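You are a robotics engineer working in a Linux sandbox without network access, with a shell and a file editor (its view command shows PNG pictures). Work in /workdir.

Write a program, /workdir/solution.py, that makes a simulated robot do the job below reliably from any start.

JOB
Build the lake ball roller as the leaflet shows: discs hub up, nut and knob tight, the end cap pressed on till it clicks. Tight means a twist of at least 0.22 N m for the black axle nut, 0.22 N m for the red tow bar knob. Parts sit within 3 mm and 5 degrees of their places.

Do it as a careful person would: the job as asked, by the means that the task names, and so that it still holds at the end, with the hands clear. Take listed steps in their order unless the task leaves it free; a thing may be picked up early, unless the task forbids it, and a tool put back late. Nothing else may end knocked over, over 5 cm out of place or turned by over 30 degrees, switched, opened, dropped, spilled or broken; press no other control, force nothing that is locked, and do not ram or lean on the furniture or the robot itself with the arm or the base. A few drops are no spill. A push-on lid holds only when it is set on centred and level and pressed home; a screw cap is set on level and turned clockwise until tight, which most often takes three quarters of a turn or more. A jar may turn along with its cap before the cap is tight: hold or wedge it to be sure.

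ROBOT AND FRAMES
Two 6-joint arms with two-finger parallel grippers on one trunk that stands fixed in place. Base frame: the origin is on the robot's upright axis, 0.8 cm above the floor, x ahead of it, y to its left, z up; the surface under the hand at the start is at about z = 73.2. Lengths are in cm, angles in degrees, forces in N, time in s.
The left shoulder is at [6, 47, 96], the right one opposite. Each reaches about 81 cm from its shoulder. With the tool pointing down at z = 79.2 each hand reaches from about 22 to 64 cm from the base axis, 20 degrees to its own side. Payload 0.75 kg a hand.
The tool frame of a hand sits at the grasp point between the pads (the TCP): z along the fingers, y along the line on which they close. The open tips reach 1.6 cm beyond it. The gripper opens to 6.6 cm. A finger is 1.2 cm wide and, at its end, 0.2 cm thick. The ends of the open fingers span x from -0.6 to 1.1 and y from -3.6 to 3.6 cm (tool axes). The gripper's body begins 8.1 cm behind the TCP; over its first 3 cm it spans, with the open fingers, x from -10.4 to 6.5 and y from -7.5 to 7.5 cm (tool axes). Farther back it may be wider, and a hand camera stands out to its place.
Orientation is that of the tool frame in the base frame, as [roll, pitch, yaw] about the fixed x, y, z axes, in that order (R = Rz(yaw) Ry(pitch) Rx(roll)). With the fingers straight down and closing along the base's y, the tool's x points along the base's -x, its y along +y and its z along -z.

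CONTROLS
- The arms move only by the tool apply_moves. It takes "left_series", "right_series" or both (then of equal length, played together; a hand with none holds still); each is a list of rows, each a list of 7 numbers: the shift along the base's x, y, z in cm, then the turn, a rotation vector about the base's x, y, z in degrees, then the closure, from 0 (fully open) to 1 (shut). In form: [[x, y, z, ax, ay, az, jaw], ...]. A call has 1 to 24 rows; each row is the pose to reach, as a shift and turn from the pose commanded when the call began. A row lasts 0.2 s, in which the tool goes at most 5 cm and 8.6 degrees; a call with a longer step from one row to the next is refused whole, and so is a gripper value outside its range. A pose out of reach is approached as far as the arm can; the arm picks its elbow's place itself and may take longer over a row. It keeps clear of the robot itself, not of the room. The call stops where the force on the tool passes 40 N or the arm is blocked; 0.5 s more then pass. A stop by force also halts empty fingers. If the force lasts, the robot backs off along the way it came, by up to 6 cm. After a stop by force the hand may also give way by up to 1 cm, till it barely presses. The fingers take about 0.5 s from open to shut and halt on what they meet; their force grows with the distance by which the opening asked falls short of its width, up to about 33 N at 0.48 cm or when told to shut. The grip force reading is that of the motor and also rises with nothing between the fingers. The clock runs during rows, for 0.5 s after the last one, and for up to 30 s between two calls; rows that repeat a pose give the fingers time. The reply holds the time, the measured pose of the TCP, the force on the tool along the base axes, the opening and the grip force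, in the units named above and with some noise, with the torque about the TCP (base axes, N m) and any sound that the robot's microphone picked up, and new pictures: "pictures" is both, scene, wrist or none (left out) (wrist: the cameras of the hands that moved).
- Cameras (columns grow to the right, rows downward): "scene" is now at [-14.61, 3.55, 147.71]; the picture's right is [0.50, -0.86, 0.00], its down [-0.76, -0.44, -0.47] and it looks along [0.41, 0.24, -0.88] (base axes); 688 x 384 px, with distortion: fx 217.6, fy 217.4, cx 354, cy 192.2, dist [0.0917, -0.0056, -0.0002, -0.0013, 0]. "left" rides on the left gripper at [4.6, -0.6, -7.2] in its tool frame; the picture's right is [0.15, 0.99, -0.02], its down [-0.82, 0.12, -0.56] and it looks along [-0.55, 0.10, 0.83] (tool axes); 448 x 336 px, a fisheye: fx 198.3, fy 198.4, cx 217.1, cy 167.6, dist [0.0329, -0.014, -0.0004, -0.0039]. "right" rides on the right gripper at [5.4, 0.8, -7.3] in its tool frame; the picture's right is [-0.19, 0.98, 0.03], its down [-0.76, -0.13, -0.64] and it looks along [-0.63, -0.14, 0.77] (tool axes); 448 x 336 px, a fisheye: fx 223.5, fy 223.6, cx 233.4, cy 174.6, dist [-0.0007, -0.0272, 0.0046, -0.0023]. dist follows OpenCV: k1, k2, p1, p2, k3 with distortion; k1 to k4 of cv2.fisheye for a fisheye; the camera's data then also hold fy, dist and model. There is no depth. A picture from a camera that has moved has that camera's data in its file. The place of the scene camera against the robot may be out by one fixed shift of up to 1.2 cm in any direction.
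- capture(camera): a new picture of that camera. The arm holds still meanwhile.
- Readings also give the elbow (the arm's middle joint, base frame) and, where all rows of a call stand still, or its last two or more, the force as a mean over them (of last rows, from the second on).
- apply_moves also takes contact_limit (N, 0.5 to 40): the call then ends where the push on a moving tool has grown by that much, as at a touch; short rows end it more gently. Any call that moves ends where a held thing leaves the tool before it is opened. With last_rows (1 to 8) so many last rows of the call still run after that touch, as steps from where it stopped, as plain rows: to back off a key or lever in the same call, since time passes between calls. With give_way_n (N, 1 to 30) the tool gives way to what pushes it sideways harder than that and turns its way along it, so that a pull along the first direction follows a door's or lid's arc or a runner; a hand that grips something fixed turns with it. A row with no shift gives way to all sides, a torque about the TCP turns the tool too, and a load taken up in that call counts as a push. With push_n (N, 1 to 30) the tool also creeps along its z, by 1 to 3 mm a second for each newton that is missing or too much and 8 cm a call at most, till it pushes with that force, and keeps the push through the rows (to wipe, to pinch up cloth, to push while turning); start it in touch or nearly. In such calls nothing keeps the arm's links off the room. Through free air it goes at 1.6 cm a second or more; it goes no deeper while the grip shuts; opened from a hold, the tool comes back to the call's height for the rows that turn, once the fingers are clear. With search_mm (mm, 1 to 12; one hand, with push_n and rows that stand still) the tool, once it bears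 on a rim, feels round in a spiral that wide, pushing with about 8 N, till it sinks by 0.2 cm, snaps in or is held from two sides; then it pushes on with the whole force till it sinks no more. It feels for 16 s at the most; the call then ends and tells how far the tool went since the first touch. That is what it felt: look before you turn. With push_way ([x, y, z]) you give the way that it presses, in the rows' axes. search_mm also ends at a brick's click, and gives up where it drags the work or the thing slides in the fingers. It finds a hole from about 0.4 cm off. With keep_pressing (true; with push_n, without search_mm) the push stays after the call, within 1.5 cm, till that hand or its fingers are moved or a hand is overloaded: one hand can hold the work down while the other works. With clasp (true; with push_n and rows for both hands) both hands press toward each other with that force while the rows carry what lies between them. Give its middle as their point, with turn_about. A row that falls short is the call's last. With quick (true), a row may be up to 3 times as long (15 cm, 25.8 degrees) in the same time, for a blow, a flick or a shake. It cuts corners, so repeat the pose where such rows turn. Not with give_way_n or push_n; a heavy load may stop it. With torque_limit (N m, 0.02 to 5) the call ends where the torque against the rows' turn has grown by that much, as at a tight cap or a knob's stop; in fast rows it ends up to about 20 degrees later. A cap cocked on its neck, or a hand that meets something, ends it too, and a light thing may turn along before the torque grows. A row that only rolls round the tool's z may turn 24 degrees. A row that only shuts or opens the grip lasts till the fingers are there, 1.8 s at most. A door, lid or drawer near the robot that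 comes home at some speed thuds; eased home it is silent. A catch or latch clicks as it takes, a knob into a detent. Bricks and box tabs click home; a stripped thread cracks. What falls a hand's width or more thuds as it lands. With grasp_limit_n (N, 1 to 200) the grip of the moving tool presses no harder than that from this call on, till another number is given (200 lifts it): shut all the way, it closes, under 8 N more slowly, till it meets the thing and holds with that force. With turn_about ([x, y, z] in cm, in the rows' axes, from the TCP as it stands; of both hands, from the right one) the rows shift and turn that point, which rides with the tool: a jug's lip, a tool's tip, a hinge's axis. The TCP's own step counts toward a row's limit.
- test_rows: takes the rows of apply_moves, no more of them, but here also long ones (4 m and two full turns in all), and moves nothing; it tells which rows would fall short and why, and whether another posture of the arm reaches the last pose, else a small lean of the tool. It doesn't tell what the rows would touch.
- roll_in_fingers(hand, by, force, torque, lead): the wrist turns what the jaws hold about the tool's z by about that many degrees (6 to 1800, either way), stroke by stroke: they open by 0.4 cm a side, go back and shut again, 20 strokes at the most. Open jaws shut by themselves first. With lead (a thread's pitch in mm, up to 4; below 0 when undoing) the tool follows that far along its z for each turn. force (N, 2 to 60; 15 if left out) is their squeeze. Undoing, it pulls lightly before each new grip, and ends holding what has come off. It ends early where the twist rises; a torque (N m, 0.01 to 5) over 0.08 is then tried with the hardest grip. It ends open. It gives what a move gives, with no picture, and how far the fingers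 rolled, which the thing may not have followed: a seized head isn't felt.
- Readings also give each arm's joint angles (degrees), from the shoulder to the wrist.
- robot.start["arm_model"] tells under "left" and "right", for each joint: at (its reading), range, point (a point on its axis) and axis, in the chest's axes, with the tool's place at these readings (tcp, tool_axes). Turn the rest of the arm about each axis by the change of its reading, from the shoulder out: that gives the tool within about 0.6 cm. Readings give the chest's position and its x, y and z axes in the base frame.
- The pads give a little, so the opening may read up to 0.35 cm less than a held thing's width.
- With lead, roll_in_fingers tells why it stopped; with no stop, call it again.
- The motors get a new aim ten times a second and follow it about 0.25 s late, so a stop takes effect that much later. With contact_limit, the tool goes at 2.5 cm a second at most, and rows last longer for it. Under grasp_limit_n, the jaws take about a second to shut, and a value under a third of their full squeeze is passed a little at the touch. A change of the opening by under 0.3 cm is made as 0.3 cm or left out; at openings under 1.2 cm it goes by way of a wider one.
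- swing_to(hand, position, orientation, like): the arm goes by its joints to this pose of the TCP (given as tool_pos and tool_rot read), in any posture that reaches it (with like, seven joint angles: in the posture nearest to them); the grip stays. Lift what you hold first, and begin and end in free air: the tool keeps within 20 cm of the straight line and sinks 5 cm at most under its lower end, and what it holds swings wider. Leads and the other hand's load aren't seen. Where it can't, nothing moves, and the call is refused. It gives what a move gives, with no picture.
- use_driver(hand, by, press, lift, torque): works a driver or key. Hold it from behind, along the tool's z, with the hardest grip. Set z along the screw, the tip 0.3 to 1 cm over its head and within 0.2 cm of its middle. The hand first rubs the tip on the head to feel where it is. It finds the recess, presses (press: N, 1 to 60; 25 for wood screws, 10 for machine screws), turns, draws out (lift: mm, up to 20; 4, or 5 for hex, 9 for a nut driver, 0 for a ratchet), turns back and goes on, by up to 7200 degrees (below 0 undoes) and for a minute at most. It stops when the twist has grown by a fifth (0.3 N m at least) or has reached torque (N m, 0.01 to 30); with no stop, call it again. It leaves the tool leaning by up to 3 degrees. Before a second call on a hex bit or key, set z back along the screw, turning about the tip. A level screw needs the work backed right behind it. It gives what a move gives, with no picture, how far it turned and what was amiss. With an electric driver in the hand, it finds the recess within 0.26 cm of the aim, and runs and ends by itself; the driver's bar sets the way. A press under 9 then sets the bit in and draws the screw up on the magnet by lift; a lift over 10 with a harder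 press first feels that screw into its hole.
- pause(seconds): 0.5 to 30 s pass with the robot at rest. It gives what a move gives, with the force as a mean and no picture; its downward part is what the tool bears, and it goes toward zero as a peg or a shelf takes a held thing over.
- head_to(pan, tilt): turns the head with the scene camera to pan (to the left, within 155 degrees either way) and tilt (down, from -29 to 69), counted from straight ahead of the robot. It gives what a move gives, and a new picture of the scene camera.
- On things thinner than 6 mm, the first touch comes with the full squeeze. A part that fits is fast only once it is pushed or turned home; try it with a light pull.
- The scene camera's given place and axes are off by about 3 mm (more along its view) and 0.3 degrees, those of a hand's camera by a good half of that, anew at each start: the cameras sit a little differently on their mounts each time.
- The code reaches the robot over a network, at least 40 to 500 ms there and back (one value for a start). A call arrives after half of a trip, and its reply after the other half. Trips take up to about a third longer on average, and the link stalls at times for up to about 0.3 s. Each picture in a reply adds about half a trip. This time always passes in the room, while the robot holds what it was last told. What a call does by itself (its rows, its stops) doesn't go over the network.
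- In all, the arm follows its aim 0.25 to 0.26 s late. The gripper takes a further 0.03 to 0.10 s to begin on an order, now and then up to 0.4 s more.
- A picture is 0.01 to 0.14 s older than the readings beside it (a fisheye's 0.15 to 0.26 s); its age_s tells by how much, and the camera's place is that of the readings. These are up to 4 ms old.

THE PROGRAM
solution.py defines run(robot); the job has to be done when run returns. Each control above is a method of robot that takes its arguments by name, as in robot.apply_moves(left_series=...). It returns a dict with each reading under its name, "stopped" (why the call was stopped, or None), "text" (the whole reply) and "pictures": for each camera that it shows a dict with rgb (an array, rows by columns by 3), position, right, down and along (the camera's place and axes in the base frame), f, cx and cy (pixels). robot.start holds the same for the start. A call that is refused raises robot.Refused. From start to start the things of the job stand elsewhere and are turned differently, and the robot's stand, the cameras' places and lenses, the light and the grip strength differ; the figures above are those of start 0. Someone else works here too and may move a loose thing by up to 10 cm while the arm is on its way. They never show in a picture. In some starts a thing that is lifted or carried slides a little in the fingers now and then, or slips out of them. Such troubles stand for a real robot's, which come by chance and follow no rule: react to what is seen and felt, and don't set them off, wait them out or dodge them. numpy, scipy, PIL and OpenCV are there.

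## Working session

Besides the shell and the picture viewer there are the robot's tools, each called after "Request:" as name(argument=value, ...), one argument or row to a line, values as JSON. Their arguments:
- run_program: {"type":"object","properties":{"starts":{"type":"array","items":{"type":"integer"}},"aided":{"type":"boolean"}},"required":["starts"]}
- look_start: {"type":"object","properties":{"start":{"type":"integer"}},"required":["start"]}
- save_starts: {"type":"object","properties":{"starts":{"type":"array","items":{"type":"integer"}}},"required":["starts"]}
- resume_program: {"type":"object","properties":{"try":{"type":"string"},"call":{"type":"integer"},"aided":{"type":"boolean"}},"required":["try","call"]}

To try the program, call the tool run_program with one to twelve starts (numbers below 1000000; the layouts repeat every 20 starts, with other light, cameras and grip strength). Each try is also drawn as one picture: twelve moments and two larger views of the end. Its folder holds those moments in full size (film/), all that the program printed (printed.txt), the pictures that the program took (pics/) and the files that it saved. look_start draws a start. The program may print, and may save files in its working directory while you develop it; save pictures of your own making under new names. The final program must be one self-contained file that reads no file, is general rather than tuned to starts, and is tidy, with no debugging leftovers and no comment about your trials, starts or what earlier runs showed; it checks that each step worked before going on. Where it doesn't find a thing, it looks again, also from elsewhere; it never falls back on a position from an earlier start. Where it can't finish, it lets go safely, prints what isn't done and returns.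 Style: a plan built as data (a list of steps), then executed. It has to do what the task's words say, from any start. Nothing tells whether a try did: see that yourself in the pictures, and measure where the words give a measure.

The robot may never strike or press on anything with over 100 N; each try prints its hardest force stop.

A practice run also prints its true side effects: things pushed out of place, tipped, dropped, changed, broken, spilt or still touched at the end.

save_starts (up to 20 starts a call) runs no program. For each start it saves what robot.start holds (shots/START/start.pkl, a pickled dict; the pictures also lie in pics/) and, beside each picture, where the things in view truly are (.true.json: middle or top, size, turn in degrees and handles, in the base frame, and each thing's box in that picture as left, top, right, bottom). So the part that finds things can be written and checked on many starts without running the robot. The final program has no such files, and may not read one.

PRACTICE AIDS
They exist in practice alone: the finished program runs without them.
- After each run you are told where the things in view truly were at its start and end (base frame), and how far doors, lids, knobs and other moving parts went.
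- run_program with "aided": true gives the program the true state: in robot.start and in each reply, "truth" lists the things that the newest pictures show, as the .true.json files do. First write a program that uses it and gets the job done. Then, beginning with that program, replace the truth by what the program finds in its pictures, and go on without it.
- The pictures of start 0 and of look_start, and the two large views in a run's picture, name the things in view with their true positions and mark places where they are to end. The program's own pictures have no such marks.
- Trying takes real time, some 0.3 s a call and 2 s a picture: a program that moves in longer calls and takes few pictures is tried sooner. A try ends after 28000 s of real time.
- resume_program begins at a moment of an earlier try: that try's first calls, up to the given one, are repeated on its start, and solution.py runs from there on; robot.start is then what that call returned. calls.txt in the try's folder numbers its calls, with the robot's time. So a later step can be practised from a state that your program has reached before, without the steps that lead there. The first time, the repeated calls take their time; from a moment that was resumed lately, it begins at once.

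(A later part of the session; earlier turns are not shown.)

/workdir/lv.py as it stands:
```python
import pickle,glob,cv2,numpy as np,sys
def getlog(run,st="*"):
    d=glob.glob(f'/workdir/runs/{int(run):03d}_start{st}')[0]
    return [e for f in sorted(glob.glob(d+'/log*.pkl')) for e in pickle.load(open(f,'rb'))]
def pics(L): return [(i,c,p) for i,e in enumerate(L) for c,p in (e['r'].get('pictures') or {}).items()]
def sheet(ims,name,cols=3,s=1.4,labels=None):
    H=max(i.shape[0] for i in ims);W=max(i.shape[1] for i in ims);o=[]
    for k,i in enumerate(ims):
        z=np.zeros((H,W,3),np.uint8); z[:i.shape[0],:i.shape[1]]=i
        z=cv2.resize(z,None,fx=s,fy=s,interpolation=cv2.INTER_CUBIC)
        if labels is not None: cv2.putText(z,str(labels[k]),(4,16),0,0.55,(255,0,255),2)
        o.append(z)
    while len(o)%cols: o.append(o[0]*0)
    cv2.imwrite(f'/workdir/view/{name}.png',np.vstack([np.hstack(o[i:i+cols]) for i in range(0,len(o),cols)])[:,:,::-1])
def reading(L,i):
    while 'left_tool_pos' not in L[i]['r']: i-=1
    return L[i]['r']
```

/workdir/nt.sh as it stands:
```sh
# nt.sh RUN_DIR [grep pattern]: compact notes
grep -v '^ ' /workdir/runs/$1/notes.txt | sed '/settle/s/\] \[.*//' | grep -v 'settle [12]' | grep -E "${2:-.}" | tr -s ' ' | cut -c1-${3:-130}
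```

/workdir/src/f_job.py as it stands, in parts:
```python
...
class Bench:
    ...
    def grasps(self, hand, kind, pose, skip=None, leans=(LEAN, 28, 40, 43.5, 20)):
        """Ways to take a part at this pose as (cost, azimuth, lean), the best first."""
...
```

Request:
run_program(
  starts=[41,42,43,44,45,46,47,48,49,50],
  aided=true,
)

```text
start 41: the program ran to its end; ended at 894 s after 299 calls; force stops 0; side effects: none; picture: runs/020_start41/film.png
truly, at the start (base frame, cm): white bush middle [38.5, 7.5, 74.2], turned 26.0 degrees; orange disc middle [40.6, 56.4, 74.4], turned -177.0 degrees; black spacer middle [34.7, -7.2, 74.9], turned 73.0 degrees; green disc middle [29.9, 35.2, 74.4], turned 31.0 degrees; black spacer middle [27.3, -4.9, 74.9], turned 151.0 degrees; green disc middle [51.1, 33.1, 74.4], turned -165.0 degrees; black spacer middle [61.3, -19.7, 74.9], turned 171.0 degrees; green disc middle [54.9, 8.2, 74.4], turned 21.0 degrees; black spacer middle [29.5, 22.2, 74.9], turned 93.0 degrees; orange disc middle [22.7, 54.8, 74.4], turned 177.0 degrees; white bush middle [36.5, 16.4, 74.2], turned -54.0 degrees; grey sleeve middle [42.3, -15.5, 79.4], turned 58.0 degrees; yellow rope bobbin middle [53.8, -4.4, 74.8], turned 149.0 degrees; grey sleeve middle [43.2, -19.0, 79.4], turned -13.0 degrees; side bar middle [25.8, 11.2, 75.6], turned 101.0 degrees; black axle nut middle [33.1, -14.6, 74.6], turned -156.0 degrees
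truly, at the end (base frame, cm): white bush middle [42.1, 20.7, 95.2], turned 13.0 degrees; orange disc middle [42.0, 20.7, 76.4], turned 99.0 degrees; black spacer middle [42.1, 20.7, 82.9], turned 162.0 degrees; green disc middle [42.1, 20.8, 89.4], turned -136.0 degrees; green disc middle [42.1, 20.8, 80.8], turned -93.0 degrees; green disc middle [42.0, 20.8, 85.1], turned 105.0 degrees; orange disc middle [42.1, 20.8, 93.8], turned 22.0 degrees; grey sleeve middle [43.1, 11.6, 79.2], turned 146.0 degrees; yellow rope bobbin middle [43.1, 11.6, 85.2], turned -159.0 degrees; grey sleeve middle [43.1, 11.6, 91.2], turned 139.0 degrees; side bar middle [25.8, 11.2, 75.6], turned 101.0 degrees; black axle nut middle [33.1, -14.6, 74.6], turned -156.0 degrees; red tow bar knob middle [32.3, -30.0, 74.6], turned 172.0 degrees; blue end cap middle [27.8, 2.6, 74.4], turned -95.0 degrees; bar rest middle [23.6, 11.6, 74.4], turned -91.0 degrees; peg block middle [42.6, -15.9, 75.2], turned -81.0 degrees
bridge side bar the side bar is out of reach
bridge side bar the side bar is out of reach
bridge side bar the side bar is out of reach

start 42: the program ran to its end; ended at 637 s after 226 calls; force stops 0; side effects: none; picture: runs/020_start42/film.png
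truly, at the start (base frame, cm): white bush middle [45.3, 0.3, 74.7], turned 167.0 degrees; orange disc middle [29.6, 38.1, 74.9], turned -175.0 degrees; black spacer middle [52.7, -14.6, 75.4], turned -157.0 degrees; green disc middle [45.6, 55.9, 74.9], turned -26.0 degrees; black spacer middle [46.5, -8.5, 75.4], turned 117.0 degrees; green disc middle [52.9, 12.2, 74.9], turned 180.0 degrees; black spacer middle [56.2, -0.4, 75.4], turned 118.0 degrees; green disc middle [27.7, 62.3, 74.9], turned -47.0 degrees; black spacer middle [31.1, 25.6, 75.4], turned 61.0 degrees; orange disc middle [47.8, 40.1, 74.9], turned -29.0 degrees; white bush middle [33.1, 12.9, 74.7], turned -27.0 degrees; grey sleeve middle [33.3, -13.8, 79.9], turned -70.0 degrees; yellow rope bobbin middle [35.9, -31.6, 75.3], turned 179.0 degrees; grey sleeve middle [33.1, -18.4, 79.9], turned 95.0 degrees; side bar middle [27.3, 16.3, 76.1], turned 111.0 degrees; black axle nut middle [23.3, 0.4, 75.1], turned 156.0 degrees
truly, at the end (base frame, cm): orange disc middle [43.4, 24.3, 94.3], turned 89.0 degrees; green disc middle [43.3, 24.2, 81.3], turned -98.0 degrees; green disc middle [43.4, 24.2, 89.9], turned 131.0 degrees; black spacer middle [43.3, 24.4, 83.4], turned 144.0 degrees; green disc middle [43.4, 24.3, 85.6], turned -162.0 degrees; orange disc middle [43.3, 24.3, 76.9], turned -74.0 degrees; white bush middle [33.1, 12.9, 74.7], turned -27.0 degrees; grey sleeve middle [33.3, -13.8, 79.9], turned -70.0 degrees; yellow rope bobbin middle [35.9, -31.6, 75.3], turned 179.0 degrees; grey sleeve middle [33.1, -18.4, 79.9], turned 95.0 degrees; side bar middle [27.3, 16.3, 76.1], turned 111.0 degrees; black axle nut middle [23.3, 0.4, 75.1], turned 156.0 degrees; red tow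 bar knob middle [60.5, -27.2, 75.1], turned 32.0 degrees; blue end cap middle [32.4, 22.1, 74.9], turned -160.0 degrees; bar rest middle [25.8, 16.5, 74.9], turned -80.0 degrees
thread white bush the white bush is out of reach
thread white bush the white bush is out of reach
thread white bush the white bush is out of reach

start 43: the program ran to its end; ended at 438 s after 145 calls; force stops 0; side effects: none; picture: runs/020_start43/film.png
truly, at the start (base frame, cm): white bush middle [33.4, -25.9, 75.2], turned -152.0 degrees; orange disc middle [56.5, 62.3, 75.5], turned 131.0 degrees; black spacer middle [30.1, 30.2, 76.0], turned -143.0 degrees; green disc middle [60.4, 47.1, 75.5], turned 172.0 degrees; black spacer middle [25.1, -13.5, 76.0], turned 160.0 degrees; green disc middle [66.9, 18.2, 75.5], turned 79.0 degrees; black spacer middle [25.6, -1.3, 76.0], turned -80.0 degrees; green disc middle [42.8, 69.9, 75.5], turned -88.0 degrees; black spacer middle [29.5, -22.8, 76.0], turned -22.0 degrees; orange disc middle [42.0, 50.0, 75.5], turned -10.0 degrees; white bush middle [46.2, 7.4, 75.2], turned 104.0 degrees; grey sleeve middle [39.3, -3.8, 80.4], turned -89.0 degrees; yellow rope bobbin middle [46.7, -8.7, 75.8], turned -42.0 degrees; grey sleeve middle [39.0, -7.5, 80.4], turned 27.0 degrees; side bar middle [36.2, 31.0, 76.6], turned 80.0 degrees; black axle nut middle [56.6, 18.5, 75.7], turned 140.0 degrees
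truly, at the end (base frame, cm): white bush middle [33.4, -25.9, 75.2], turned -152.0 degrees; orange disc middle [56.5, 62.3, 75.5], turned 131.0 degrees; green disc middle [49.1, 32.1, 81.8], turned -130.0 degrees; green disc middle [66.9, 18.2, 75.5], turned 79.0 degrees; black spacer middle [49.1, 32.0, 88.3], turned 47.0 degrees; green disc middle [49.1, 32.1, 86.1], turned -155.0 degrees; black spacer middle [29.5, -22.8, 76.0], turned -22.0 degrees; orange disc middle [49.1, 32.1, 77.5], turned -98.0 degrees; grey sleeve middle [39.3, -3.8, 80.4], turned -89.0 degrees; yellow rope bobbin middle [46.7, -8.7, 75.8], turned -42.0 degrees; grey sleeve middle [39.0, -7.5, 80.4], turned 27.0 degrees; side bar middle [36.2, 31.0, 76.6], turned 80.0 degrees; black axle nut middle [56.6, 18.5, 75.7], turned 140.0 degrees; red tow bar knob middle [55.6, -18.8, 75.7], turned 97.0 degrees; blue end cap middle [57.2, 24.9, 75.4], turned -162.0 degrees; bar rest middle [38.8, 31.7, 75.4], turned -114.0 degrees
thread green disc the green disc is out of reach
thread green disc the green disc is out of reach
thread green disc the green disc is out of reach

start 44: the program ran to its end; ended at 2209 s after 547 calls; force stops 0; side effects: lr disc on the floor; picture: runs/020_start44/film.png
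truly, at the start (base frame, cm): white bush middle [41.8, -27.6, 74.9], turned -149.0 degrees; orange disc middle [51.3, 67.9, 75.1], turned 13.0 degrees; black spacer middle [55.0, -12.7, 75.6], turned 82.0 degrees; green disc middle [69.2, 61.6, 75.1], turned -103.0 degrees; black spacer middle [51.5, 31.5, 75.6], turned -93.0 degrees; green disc middle [54.8, 41.6, 75.1], turned 171.0 degrees; black spacer middle [57.6, 2.4, 75.6], turned -9.0 degrees; green disc middle [71.0, -17.4, 75.1], turned -55.0 degrees; black spacer middle [39.4, 9.8, 75.6], turned 118.0 degrees; orange disc middle [70.7, 37.5, 75.1], turned 159.0 degrees; white bush middle [51.3, 14.0, 74.9], turned 14.0 degrees; grey sleeve middle [48.9, -2.7, 80.1], turned 160.0 degrees; yellow rope bobbin middle [40.3, -7.4, 75.5], turned 136.0 degrees; grey sleeve middle [46.6, -10.1, 80.1], turned -47.0 degrees; side bar middle [44.5, 26.3, 76.3], turned 82.0 degrees; black axle nut middle [51.8, -32.4, 75.3], turned -162.0 degrees
truly, at the end (base frame, cm): white bush middle [41.8, -27.6, 74.9], turned -149.0 degrees; orange disc middle [51.3, 67.9, 75.1], turned 13.0 degrees; black spacer middle [55.0, -12.7, 75.6], turned 82.0 degrees; green disc middle [60.6, 24.0, 85.8], turned -116.0 degrees; green disc middle [60.6, 24.0, 81.4], turned -71.0 degrees; black spacer middle [60.6, 24.0, 87.9], turned 74.0 degrees; orange disc middle [60.5, 24.0, 77.1], turned 144.0 degrees; grey sleeve middle [48.9, -2.7, 80.1], turned 160.0 degrees; yellow rope bobbin middle [40.3, -7.4, 75.5], turned 136.0 degrees; grey sleeve middle [46.6, -10.1, 80.1], turned -47.0 degrees; side bar middle [44.5, 26.3, 76.3], turned 82.0 degrees; black axle nut middle [51.8, -32.4, 75.3], turned -162.0 degrees; red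 tow bar knob middle [41.6, -18.1, 75.3], turned 41.0 degrees; blue end cap middle [36.1, -10.7, 75.1], turned 31.0 degrees; bar rest middle [43.5, 25.5, 75.1], turned -96.0 degrees; peg block middle [47.8, -6.2, 75.9], turned -83.0 degrees
thread green disc no green disc is found
thread green disc no green disc is found
thread green disc no green disc is found

start 45: the program ran to its end; ended at 788 s after 268 calls; force stops 0; side effects: none; picture: runs/020_start45/film.png
truly, at the start (base frame, cm): white bush middle [37.5, 19.5, 74.0], turned -57.0 degrees; orange disc middle [68.9, -16.0, 74.2], turned -96.0 degrees; black spacer middle [27.0, 30.1, 74.7], turned -64.0 degrees; green disc middle [37.5, 28.3, 74.2], turned -83.0 degrees; black spacer middle [30.5, -9.6, 74.7], turned -123.0 degrees; green disc middle [46.1, 45.5, 74.2], turned 65.0 degrees; black spacer middle [46.2, -30.5, 74.7], turned -90.0 degrees; green disc middle [32.5, 46.0, 74.2], turned 112.0 degrees; black spacer middle [45.4, -5.2, 74.7], turned 28.0 degrees; orange disc middle [57.9, 19.9, 74.2], turned -171.0 degrees; white bush middle [63.1, 3.8, 74.0], turned 2.0 degrees; grey sleeve middle [50.9, -30.6, 79.2], turned -55.0 degrees; yellow rope bobbin middle [42.3, -8.7, 74.6], turned 32.0 degrees; grey sleeve middle [54.2, -34.3, 79.2], turned -139.0 degrees; side bar middle [29.2, 14.2, 75.4], turned -88.0 degrees; black axle nut middle [34.2, -37.8, 74.4], turned 95.0 degrees
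truly, at the end (base frame, cm): orange disc middle [48.9, 12.6, 93.5], turned 134.0 degrees; green disc middle [48.9, 12.7, 80.5], turned -175.0 degrees; green disc middle [49.0, 12.7, 84.9], turned -17.0 degrees; black spacer middle [48.9, 12.6, 87.0], turned 144.0 degrees; green disc middle [48.9, 12.6, 89.2], turned 7.0 degrees; black spacer middle [49.0, 12.7, 91.4], turned 29.0 degrees; orange disc middle [49.0, 12.7, 76.2], turned 166.0 degrees; white bush middle [63.1, 3.8, 74.0], turned 2.0 degrees; grey sleeve middle [50.9, -30.6, 79.2], turned -55.0 degrees; yellow rope bobbin middle [42.3, -8.7, 74.6], turned 32.0 degrees; grey sleeve middle [54.2, -34.3, 79.2], turned -139.0 degrees; side bar middle [29.2, 14.2, 75.4], turned -88.0 degrees; black axle nut middle [34.2, -37.8, 74.4], turned 95.0 degrees; red tow bar knob middle [41.3, -3.8, 74.4], turned 17.0 degrees; blue end cap middle [39.4, -18.6, 74.2], turned 155.0 degrees; bar rest middle [29.2, 14.2, 74.2], turned -88.0 degrees
thread white bush the white bush is out of reach
thread white bush the white bush is out of reach
thread white bush the white bush is out of reach

start 46: the program ran to its end; ended at 371 s after 113 calls; force stops 0; side effects: none; picture: runs/020_start46/film.png
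truly, at the start (base frame, cm): white bush middle [31.7, -3.6, 75.3], turned 70.0 degrees; orange disc middle [46.4, 64.1, 75.5], turned -36.0 degrees; black spacer middle [38.4, 22.6, 76.0], turned 130.0 degrees; green disc middle [29.8, 44.2, 75.5], turned 100.0 degrees; black spacer middle [30.0, -12.6, 76.0], turned 119.0 degrees; green disc middle [55.3, 15.8, 75.5], turned -154.0 degrees; black spacer middle [23.4, 17.3, 76.0], turned 0.0 degrees; green disc middle [24.5, 69.1, 75.5], turned -9.0 degrees; black spacer middle [59.0, -5.5, 76.0], turned -155.0 degrees; orange disc middle [54.7, 30.7, 75.5], turned -7.0 degrees; white bush middle [38.1, 11.9, 75.3], turned 177.0 degrees; grey sleeve middle [46.9, -2.3, 80.5], turned 12.0 degrees; yellow rope bobbin middle [31.8, 2.3, 75.9], turned 56.0 degrees; grey sleeve middle [44.7, -9.7, 80.5], turned -144.0 degrees; side bar middle [30.3, 27.7, 76.7], turned 89.0 degrees; black axle nut middle [30.9, -18.6, 75.7], turned 110.0 degrees
truly, at the end (base frame, cm): white bush middle [31.7, -3.6, 75.3], turned 70.0 degrees; orange disc middle [46.4, 64.1, 75.5], turned -36.0 degrees; black spacer middle [41.8, 32.5, 84.0], turned 107.0 degrees; green disc middle [29.8, 44.2, 75.5], turned 100.0 degrees; black spacer middle [30.0, -12.6, 76.0], turned 119.0 degrees; green disc middle [55.3, 15.8, 75.5], turned -154.0 degrees; green disc middle [41.9, 32.5, 81.9], turned -131.0 degrees; black spacer middle [59.0, -5.5, 76.0], turned -155.0 degrees; orange disc middle [41.8, 32.5, 77.5], turned 74.0 degrees; grey sleeve middle [46.9, -2.3, 80.5], turned 12.0 degrees; yellow rope bobbin middle [31.8, 2.3, 75.9], turned 56.0 degrees; grey sleeve middle [44.7, -9.7, 80.5], turned -144.0 degrees; side bar middle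 [30.3, 27.7, 76.7], turned 89.0 degrees; black axle nut middle [30.9, -18.6, 75.7], turned 110.0 degrees; red tow bar knob middle [36.6, 27.4, 75.7], turned -128.0 degrees; blue end cap middle [31.2, 8.7, 75.5], turned 92.0 degrees
thread green disc the green disc is out of reach
thread green disc the green disc is out of reach
thread green disc the green disc is out of reach

start 47: the program ran to its end; ended at 1765 s after 548 calls; force stops 0; side effects: none; picture: runs/020_start47/film.png
truly, at the start (base frame, cm): white bush middle [29.8, 7.5, 75.1], turned 20.0 degrees; orange disc middle [55.0, 74.3, 75.4], turned -85.0 degrees; black spacer middle [65.7, -6.8, 75.9], turned 68.0 degrees; green disc middle [51.7, 57.3, 75.4], turned -173.0 degrees; black spacer middle [37.1, -1.3, 75.9], turned -2.0 degrees; green disc middle [52.9, 14.1, 75.4], turned 21.0 degrees; black spacer middle [25.5, 17.4, 75.9], turned 103.0 degrees; green disc middle [37.0, 78.8, 75.4], turned -92.0 degrees; black spacer middle [55.8, 28.9, 75.9], turned 85.0 degrees; orange disc middle [36.5, 58.1, 75.4], turned 3.0 degrees; white bush middle [36.9, -6.8, 75.1], turned -100.0 degrees; grey sleeve middle [44.6, -0.1, 80.3], turned 13.0 degrees; yellow rope bobbin middle [33.5, 21.7, 75.7], turned 95.0 degrees; grey sleeve middle [45.8, -5.8, 80.3], turned 171.0 degrees; side bar middle [30.4, 38.6, 76.5], turned -147.0 degrees; black axle nut middle [27.2, -14.3, 75.6], turned -145.0 degrees
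truly, at the end (base frame, cm): orange disc middle [47.9, 38.8, 94.7], turned -149.0 degrees; green disc middle [47.9, 38.7, 81.7], turned 87.0 degrees; green disc middle [48.0, 38.7, 86.0], turned 29.0 degrees; green disc middle [47.9, 38.8, 90.3], turned 178.0 degrees; orange disc middle [47.9, 38.7, 77.4], turned -94.0 degrees; grey sleeve middle [47.4, 29.5, 80.1], turned 163.0 degrees; yellow rope bobbin middle [47.4, 29.5, 86.1], turned 82.0 degrees; grey sleeve middle [47.4, 29.5, 92.1], turned -104.0 degrees; side bar middle [47.7, 34.1, 97.4], turned -94.0 degrees; black axle nut middle [47.9, 38.7, 98.9], turned -62.0 degrees; red tow bar knob middle [47.3, 29.6, 98.9], turned 61.0 degrees; blue end cap middle [47.9, 38.7, 100.9], turned 86.0 degrees; bar rest middle [29.2, 39.3, 75.3], turned -112.0 degrees

start 48: the program ran to its end; ended at 597 s after 184 calls; force stops 0; side effects: none; picture: runs/020_start48/film.png
truly, at the start (base frame, cm): white bush middle [33.8, 3.3, 73.9], turned -75.0 degrees; orange disc middle [41.1, 61.4, 74.1], turned -37.0 degrees; black spacer middle [45.8, -10.9, 74.6], turned 14.0 degrees; green disc middle [54.9, 27.2, 74.1], turned -152.0 degrees; black spacer middle [35.9, 12.5, 74.6], turned 136.0 degrees; green disc middle [56.3, -8.7, 74.1], turned -172.0 degrees; black spacer middle [24.7, -10.8, 74.6], turned 90.0 degrees; green disc middle [25.1, 54.5, 74.1], turned 6.0 degrees; black spacer middle [37.7, -0.8, 74.6], turned -160.0 degrees; orange disc middle [27.4, 42.2, 74.1], turned -71.0 degrees; white bush middle [52.1, -23.1, 73.9], turned -146.0 degrees; grey sleeve middle [42.2, -16.1, 79.1], turned 128.0 degrees; yellow rope bobbin middle [47.4, -24.6, 74.5], turned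 -149.0 degrees; grey sleeve middle [41.0, -19.8, 79.1], turned 2.0 degrees; side bar middle [27.3, 20.8, 75.3], turned 145.0 degrees; black axle nut middle [36.1, 22.2, 74.3], turned -89.0 degrees
truly, at the end (base frame, cm): orange disc middle [41.1, 61.4, 74.1], turned -37.0 degrees; black spacer middle [45.8, -10.9, 74.6], turned 14.0 degrees; green disc middle [43.1, 24.8, 84.8], turned -74.0 degrees; green disc middle [43.1, 24.8, 89.1], turned 78.0 degrees; green disc middle [43.2, 24.8, 80.4], turned -125.0 degrees; orange disc middle [43.2, 24.7, 76.1], turned -179.0 degrees; white bush middle [52.1, -23.1, 73.9], turned -146.0 degrees; grey sleeve middle [42.2, -16.1, 79.1], turned 128.0 degrees; yellow rope bobbin middle [47.4, -24.6, 74.5], turned -149.0 degrees; grey sleeve middle [41.0, -19.8, 79.1], turned 2.0 degrees; side bar middle [27.3, 20.8, 75.3], turned 145.0 degrees; black axle nut middle [36.1, 22.2, 74.3], turned -89.0 degrees; red tow bar knob middle [52.9, 9.0, 74.3], turned -79.0 degrees; blue end cap middle [24.7, -19.4, 74.1], turned -144.0 degrees; bar rest middle [25.8, 21.3, 74.1], turned -68.0 degrees
thread black spacer the black spacer is out of reach
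thread black spacer the black spacer is out of reach
thread black spacer the black spacer is out of reach

start 49: the program ran to its end; ended at 1775 s after 580 calls; force stops 0; side effects: none; picture: runs/020_start49/film.png
truly, at the start (base frame, cm): white bush middle [55.5, 19.1, 74.0], turned -59.0 degrees; orange disc middle [50.1, 67.3, 74.2], turned 94.0 degrees; black spacer middle [25.8, 9.0, 74.7], turned -96.0 degrees; green disc middle [62.1, 28.4, 74.2], turned -79.0 degrees; black spacer middle [30.0, -19.8, 74.7], turned 153.0 degrees; green disc middle [55.6, 5.9, 74.2], turned 58.0 degrees; black spacer middle [24.3, -16.9, 74.7], turned 54.0 degrees; green disc middle [47.5, 52.9, 74.2], turned 166.0 degrees; black spacer middle [60.2, -18.4, 74.7], turned 84.0 degrees; orange disc middle [34.4, 52.7, 74.2], turned -78.0 degrees; white bush middle [39.5, 34.4, 74.0], turned 74.0 degrees; grey sleeve middle [32.4, -4.4, 79.2], turned -64.0 degrees; yellow rope bobbin middle [38.2, 12.0, 74.6], turned -152.0 degrees; grey sleeve middle [30.7, -10.5, 79.2], turned 66.0 degrees; side bar middle [28.6, 34.9, 75.4], turned -87.0 degrees; black axle nut middle [30.3, 17.2, 74.4], turned 20.0 degrees
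truly, at the end (base frame, cm): orange disc middle [46.4, 30.4, 93.5], turned 21.0 degrees; green disc middle [46.5, 30.4, 80.5], turned 3.0 degrees; green disc middle [46.4, 30.4, 89.2], turned 68.0 degrees; green disc middle [46.4, 30.4, 84.9], turned 56.0 degrees; orange disc middle [46.4, 30.4, 76.2], turned -164.0 degrees; grey sleeve middle [46.2, 21.2, 79.0], turned 112.0 degrees; yellow rope bobbin middle [46.1, 21.2, 85.0], turned -150.0 degrees; grey sleeve middle [46.1, 21.2, 91.0], turned -167.0 degrees; side bar middle [46.3, 25.8, 96.3], turned 88.0 degrees; black axle nut middle [46.4, 30.4, 97.7], turned -69.0 degrees; red tow bar knob middle [46.1, 21.2, 97.7], turned -147.0 degrees; blue end cap middle [46.4, 30.4, 99.8], turned 113.0 degrees

start 50: the program ran to its end; ended at 2184 s after 561 calls; force stops 0; side effects: none; picture: runs/020_start50/film.png
truly, at the start (base frame, cm): white bush middle [23.9, -4.8, 74.6], turned -1.0 degrees; orange disc middle [48.8, -4.9, 74.8], turned 110.0 degrees; black spacer middle [31.8, 18.4, 75.3], turned 40.0 degrees; green disc middle [56.1, 14.4, 74.8], turned 91.0 degrees; black spacer middle [54.7, -22.3, 75.3], turned 147.0 degrees; green disc middle [42.9, 37.3, 74.8], turned 13.0 degrees; black spacer middle [40.3, -1.8, 75.3], turned 172.0 degrees; green disc middle [30.7, 65.9, 74.8], turned 131.0 degrees; black spacer middle [66.5, -15.8, 75.3], turned 77.0 degrees; orange disc middle [24.1, 30.6, 74.8], turned -170.0 degrees; white bush middle [30.6, -0.8, 74.6], turned 20.0 degrees; grey sleeve middle [42.2, -20.4, 79.8], turned -144.0 degrees; yellow rope bobbin middle [24.6, -25.3, 75.2], turned 8.0 degrees; grey sleeve middle [44.1, -23.0, 79.8], turned -23.0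 degrees; side bar middle [25.1, 12.3, 76.0], turned -93.0 degrees; black axle nut middle [50.5, -15.2, 75.0], turned -120.0 degrees
truly, at the end (base frame, cm): white bush middle [42.2, 18.2, 95.6], turned 135.0 degrees; orange disc middle [42.3, 18.3, 94.2], turned 134.0 degrees; green disc middle [42.3, 18.3, 81.2], turned 162.0 degrees; green disc middle [42.2, 18.3, 85.5], turned -25.0 degrees; green disc middle [42.2, 18.2, 89.8], turned 23.0 degrees; orange disc middle [42.2, 18.3, 76.8], turned 46.0 degrees; grey sleeve middle [43.2, 9.1, 79.6], turned -138.0 degrees; yellow rope bobbin middle [43.0, 9.1, 85.6], turned 139.0 degrees; grey sleeve middle [44.2, -23.0, 79.8], turned -23.0 degrees; side bar middle [25.1, 12.3, 76.0], turned -93.0 degrees; black axle nut middle [50.5, -15.2, 75.0], turned -120.0 degrees; red tow bar knob middle [23.4, -12.2, 75.0], turned 88.0 degrees; blue end cap middle [63.7, -8.7, 74.8], turned -111.0 degrees; bar rest middle [23.5, 13.0, 74.8], turned -93.0 degrees
thread yellow bobbin the left arm cannot reach
thread yellow bobbin no yellow bobbin is found
thread yellow bobbin no yellow bobbin is found
```

```bash
cd /workdir
ls runs; for s in 44 50; do echo == $s; sh nt.sh 020_start$s '=====|TROUBLE|STOP|pick|put|grip' | tail -32; done
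```

```text
006_start0
006_start13
006_start18
006_start2
008_start20
008_start21
008_start22
008_start23
008_start24
008_start25
008_start26
008_start27
008_start28
008_start29
012_start0
012_start12
012_start4
012_start7
013_start0
014_start0
015_start0
016_start0
017_start0
018_start0
019_start0
020_start41
020_start42
020_start43
020_start44
020_start45
020_start46
020_start47
020_start48
020_start49
020_start50
== 44
2 ===== survey []
24 ===== thread white bush
25 pick left white bush [50.85 14.28] [47.86 36. 35. ]
30 grip 2.49
43 ===== thread orange disc
43 pick left orange disc [70.15 37.8 ] [46.45 24. 35. ]
49 grip 3.08
59 ===== thread black spacer
59 pick left black spacer [51.06 31.76] [ 67.47 204. 35. ]
63 grip 2.16
77 ===== thread green disc
77 pick left green disc [54.24 41.83] [ 46.99 252. 35. ]
81 grip 3.04
95 ===== thread black spacer
95 pick left black spacer [38.97 10.03] [37.79 12. 35. ]
98 grip 2.16
108 ===== thread green disc
108 pick left green disc [68.63 61.84] [46.32 48. 35. ]
114 grip 0.00
118 pick right green disc [ 70.59 -17.02] [135.75 12. 40. ]
124 grip 2.85
129 put [29. 2.5 73.95] [28.99 2.59 74. ] [-0.18 -0.15 -0. ]
133 pick left green disc [28.99 2.59] [ 55.78 240. 35. ]
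135 pick left green disc [75.9 66.5] [200.53 24. 43.5 ]
140 grip 3.02
151 ===== thread black spacer
151 pick left black spacer [57.07 2.68] [ 83.26 288. 35. ]
157 grip 2.15
169 ===== thread green disc
295 TROUBLE no green disc is found
421 TROUBLE no green disc is found
547 TROUBLE no green disc is found
== 50
143 pick left black spacer [30.43 -0.41] [ 90.04 192. 35. ]
147 grip 2.12
163 ===== thread green disc
163 pick left green disc [30.43 65.95] [ 48.37 108. 35. ]
167 grip 2.87
182 ===== thread black spacer
185 pick right black spacer [ 54.66 -22.02] [49.2 96. 35. ]
189 grip 2.26
192 put [30.5 -0.5 74.07] [30.41 -0.37 74.07] [ 0.13 -0.09 -0. ]
196 pick left black spacer [30.41 -0.37] [ 90.69 192. 35. ]
200 grip 2.29
213 ===== thread orange disc
213 pick left orange disc [48.7 -4.72] [ 55.12 336. 35. ]
217 grip 3.04
231 ===== thread white bush
231 pick left white bush [23.9 -4.75] [ 56.78 216. 35. ]
236 grip 2.61
249 ===== thread grey sleeve
252 pick right grey sleeve [ 42.29 -20.28] [ 51.98 300. 35. ]
256 grip 1.86
260 put [27.5 -5. 74.04] [27.54 -5.01 74.07] [-0.01 -0.24 0. ]
264 pick left grey sleeve [27.54 -5.01] [ 44.72 240. 35. ]
269 grip 1.77
281 ===== thread yellow bobbin
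283 pick right yellow bobbin [ 24.67 -25.2 ] [ 56.19 132. 35. ]
288 grip 3.02
291 put [27.5 -3.5 74.04] [27.47 -3.29 74.11] [ 0.2 -0.16 -0. ]
295 pick left yellow bobbin [27.47 -3.29] [ 66.76 240. 35. ]
299 grip 3.02
310 TROUBLE the left arm cannot reach
435 TROUBLE no yellow bobbin is found
561 TROUBLE no yellow bobbin is found
```

```bash
cd /workdir && sh nt.sh 020_start44 | awk '$1>=108 && $1<=142'; OMP_NUM_THREADS=1 python3 -c "
from dev import *
L=getlog(20,44)
for i in range(108,142):
    T=[t for t in L[i]['r'].get('truth',[]) if 'green' in t['name'] and t['centre'][2]<80]
    print(i,L[i]['r'].get('time'),'pic' if L[i]['r'].get('pictures') else '',[(t['centre'],t['tilt']) for t in T],L[i]['r'].get('heard',''), L[i]['r']['left_tool_pos'])
P=[p for p in pics(L) if 108<=p[0]<=141]
sheet([p['rgb'] for i,c,p in P],'a',4,1,[i for i,c,p in P])
"
```

```text
108 ===== thread green disc
108 pick left green disc [68.63 61.84] [46.32 48. 35. ]
109 inspect green disc [68.65 61.88 73.93] 1.00
110 down [0.15 0.02 0.27]
111 settle 0 [0.11 0.1 0.13
114 grip 0.00
114 inspect green disc [68.4 61.29 73.94] 0.42
118 pick right green disc [ 70.59 -17.02] [135.75 12. 40. ]
120 inspect green disc [ 70.45 -17.06 73.88] 0.99
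121 down [0.05 0.26 0.21]
122 settle 0 [0.16 0.07 0.28
124 grip 2.85
124 inspect green disc [ 70.34 -17.18 73.89] 0.84
128 regard [0.02 0.02 0. ] 0.90 0.00
129 put [29. 2.5 73.95] [28.99 2.59 74. ] [-0.18 -0.15 -0. ]
133 pick left green disc [28.99 2.59] [ 55.78 240. 35. ]
135 inspect green disc [28.95 2.86 73.94] 0.55
135 pick left green disc [75.9 66.5] [200.53 24. 43.5 ]
138 inspect green disc [75.9 66.51 73.96] 0.99
139 down [0.22 0.06 0.01]
140 grip 3.02
140 inspect green disc [76.02 66.47 74. ] 0.90
141 approach [20.58 10. 3.26]
108 326.2 pic [([69.2, 61.6, 75.1], 0), ([71.0, -17.4, 75.1], 0)]  [50.71, 23.43, 107.09]
109 331.6 pic [([69.2, 61.6, 75.1], 0), ([71.0, -17.4, 75.1], 0)]  [69.05, 60.45, 82.61]
110 334.0  [([76.5, 66.2, 75.1], 0), ([71.0, -17.4, 75.1], 0)]  [69.15, 60.41, 76.88]
111 336.4  [([76.5, 66.2, 75.1], 0), ([71.0, -17.4, 75.1], 0)]  [69.12, 60.47, 76.73]
112 338.7  [([76.5, 66.2, 75.1], 0), ([71.0, -17.4, 75.1], 0)]  [68.97, 60.18, 76.63]
113 341.1  [([76.5, 66.2, 75.1], 0), ([71.0, -17.4, 75.1], 0)]  [68.92, 60.39, 76.52]
114 342.4 pic [([76.5, 66.2, 75.1], 0), ([71.0, -17.4, 75.1], 0)]  [69.15, 60.52, 76.69]
115 344.1  [([76.5, 66.2, 75.1], 0), ([71.0, -17.4, 75.1], 0)]  [69.16, 60.55, 76.7]
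116 346.4 pic [([76.5, 66.2, 75.1], 0), ([71.0, -17.4, 75.1], 0)]  [69.08, 60.64, 82.26]
117 352.1  [([76.5, 66.2, 75.1], 0), ([71.0, -17.4, 75.1], 0)]  [28.76, 70.73, 110.26]
118 354.9  [([76.5, 66.2, 75.1], 0), ([71.0, -17.4, 75.1], 0)]  [17.75, 62.6, 112.74]
119 360.1  [([76.5, 66.2, 75.1], 0), ([71.0, -17.4, 75.1], 0)]  [17.75, 62.6, 112.75]
120 363.0 pic [([76.5, 66.2, 75.1], 0), ([71.0, -17.4, 75.1], 0)]  [17.75, 62.59, 112.75]
121 365.4  [([76.5, 66.2, 75.1], 0), ([71.0, -17.4, 75.1], 0)]  [17.75, 62.59, 112.75]
122 367.8  [([76.5, 66.2, 75.1], 0), ([71.0, -17.4, 75.1], 0)]  [17.75, 62.59, 112.75]
123 370.2  [([76.5, 66.2, 75.1], 0), ([70.8, -17.7, 75.1], 0)]  [17.75, 62.59, 112.74]
124 371.6 pic [([76.5, 66.2, 75.1], 0), ([70.9, -17.5, 75.2], 0)]  [17.75, 62.59, 112.74]
125 373.8  [([76.5, 66.2, 75.1], 0), ([70.5, -17.8, 79.3], 1)]  [17.75, 62.59, 112.74]
126 378.9  [([76.5, 66.2, 75.1], 0)]  [17.75, 62.59, 112.74]
127 384.2  [([76.5, 66.2, 75.1], 0)]  [17.75, 62.59, 112.74]
128 387.2 pic [([76.5, 66.2, 75.1], 0)]  [17.75, 62.59, 112.74]
129 389.4  [([76.5, 66.2, 75.1], 0), ([29.5, 2.3, 75.1], 0)]  [17.75, 62.59, 112.74]
130 391.2  [([76.5, 66.2, 75.1], 0), ([78.5, -28.2, 3.7], 26)] thud [17.75, 62.59, 112.74]
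131 393.4  [([76.5, 66.2, 75.1], 0), ([78.0, -28.0, 1.1], 0)]  [17.75, 62.59, 112.74]
132 398.8  [([76.5, 66.2, 75.1], 0), ([78.0, -28.0, 1.1], 0)]  [17.75, 62.59, 112.74]
133 400.6  [([76.5, 66.2, 75.1], 0), ([78.0, -28.0, 1.1], 0)]  [17.75, 62.59, 112.74]
134 406.2  [([76.5, 66.2, 75.1], 0), ([78.0, -28.0, 1.1], 0)]  [37.05, 10.24, 87.59]
135 408.8 pic [([76.5, 66.2, 75.1], 0), ([78.0, -28.0, 1.1], 0)]  [29.54, 2.68, 82.2]
136 415.0  [([76.5, 66.2, 75.1], 0), ([78.0, -28.0, 1.1], 0)]  [54.94, 25.05, 95.32]
137 420.4  [([76.5, 66.2, 75.1], 0), ([78.0, -28.0, 1.1], 0)]  [63.9, 62.73, 105.52]
138 424.2 pic [([76.5, 66.2, 75.1], 0), ([78.0, -28.0, 1.1], 0)]  [75.69, 65.42, 82.9]
139 426.5  [([76.5, 66.2, 75.1], 0), ([78.0, -28.0, 1.1], 0)]  [76.0, 65.41, 76.83]
140 427.9 pic [([76.6, 66.1, 75.1], 0), ([78.0, -28.0, 1.1], 0)]  [76.0, 65.48, 76.86]
141 430.1  [([76.1, 66.3, 79.8], 1), ([78.0, -28.0, 1.1], 0)]  [75.56, 65.73, 81.6]
```

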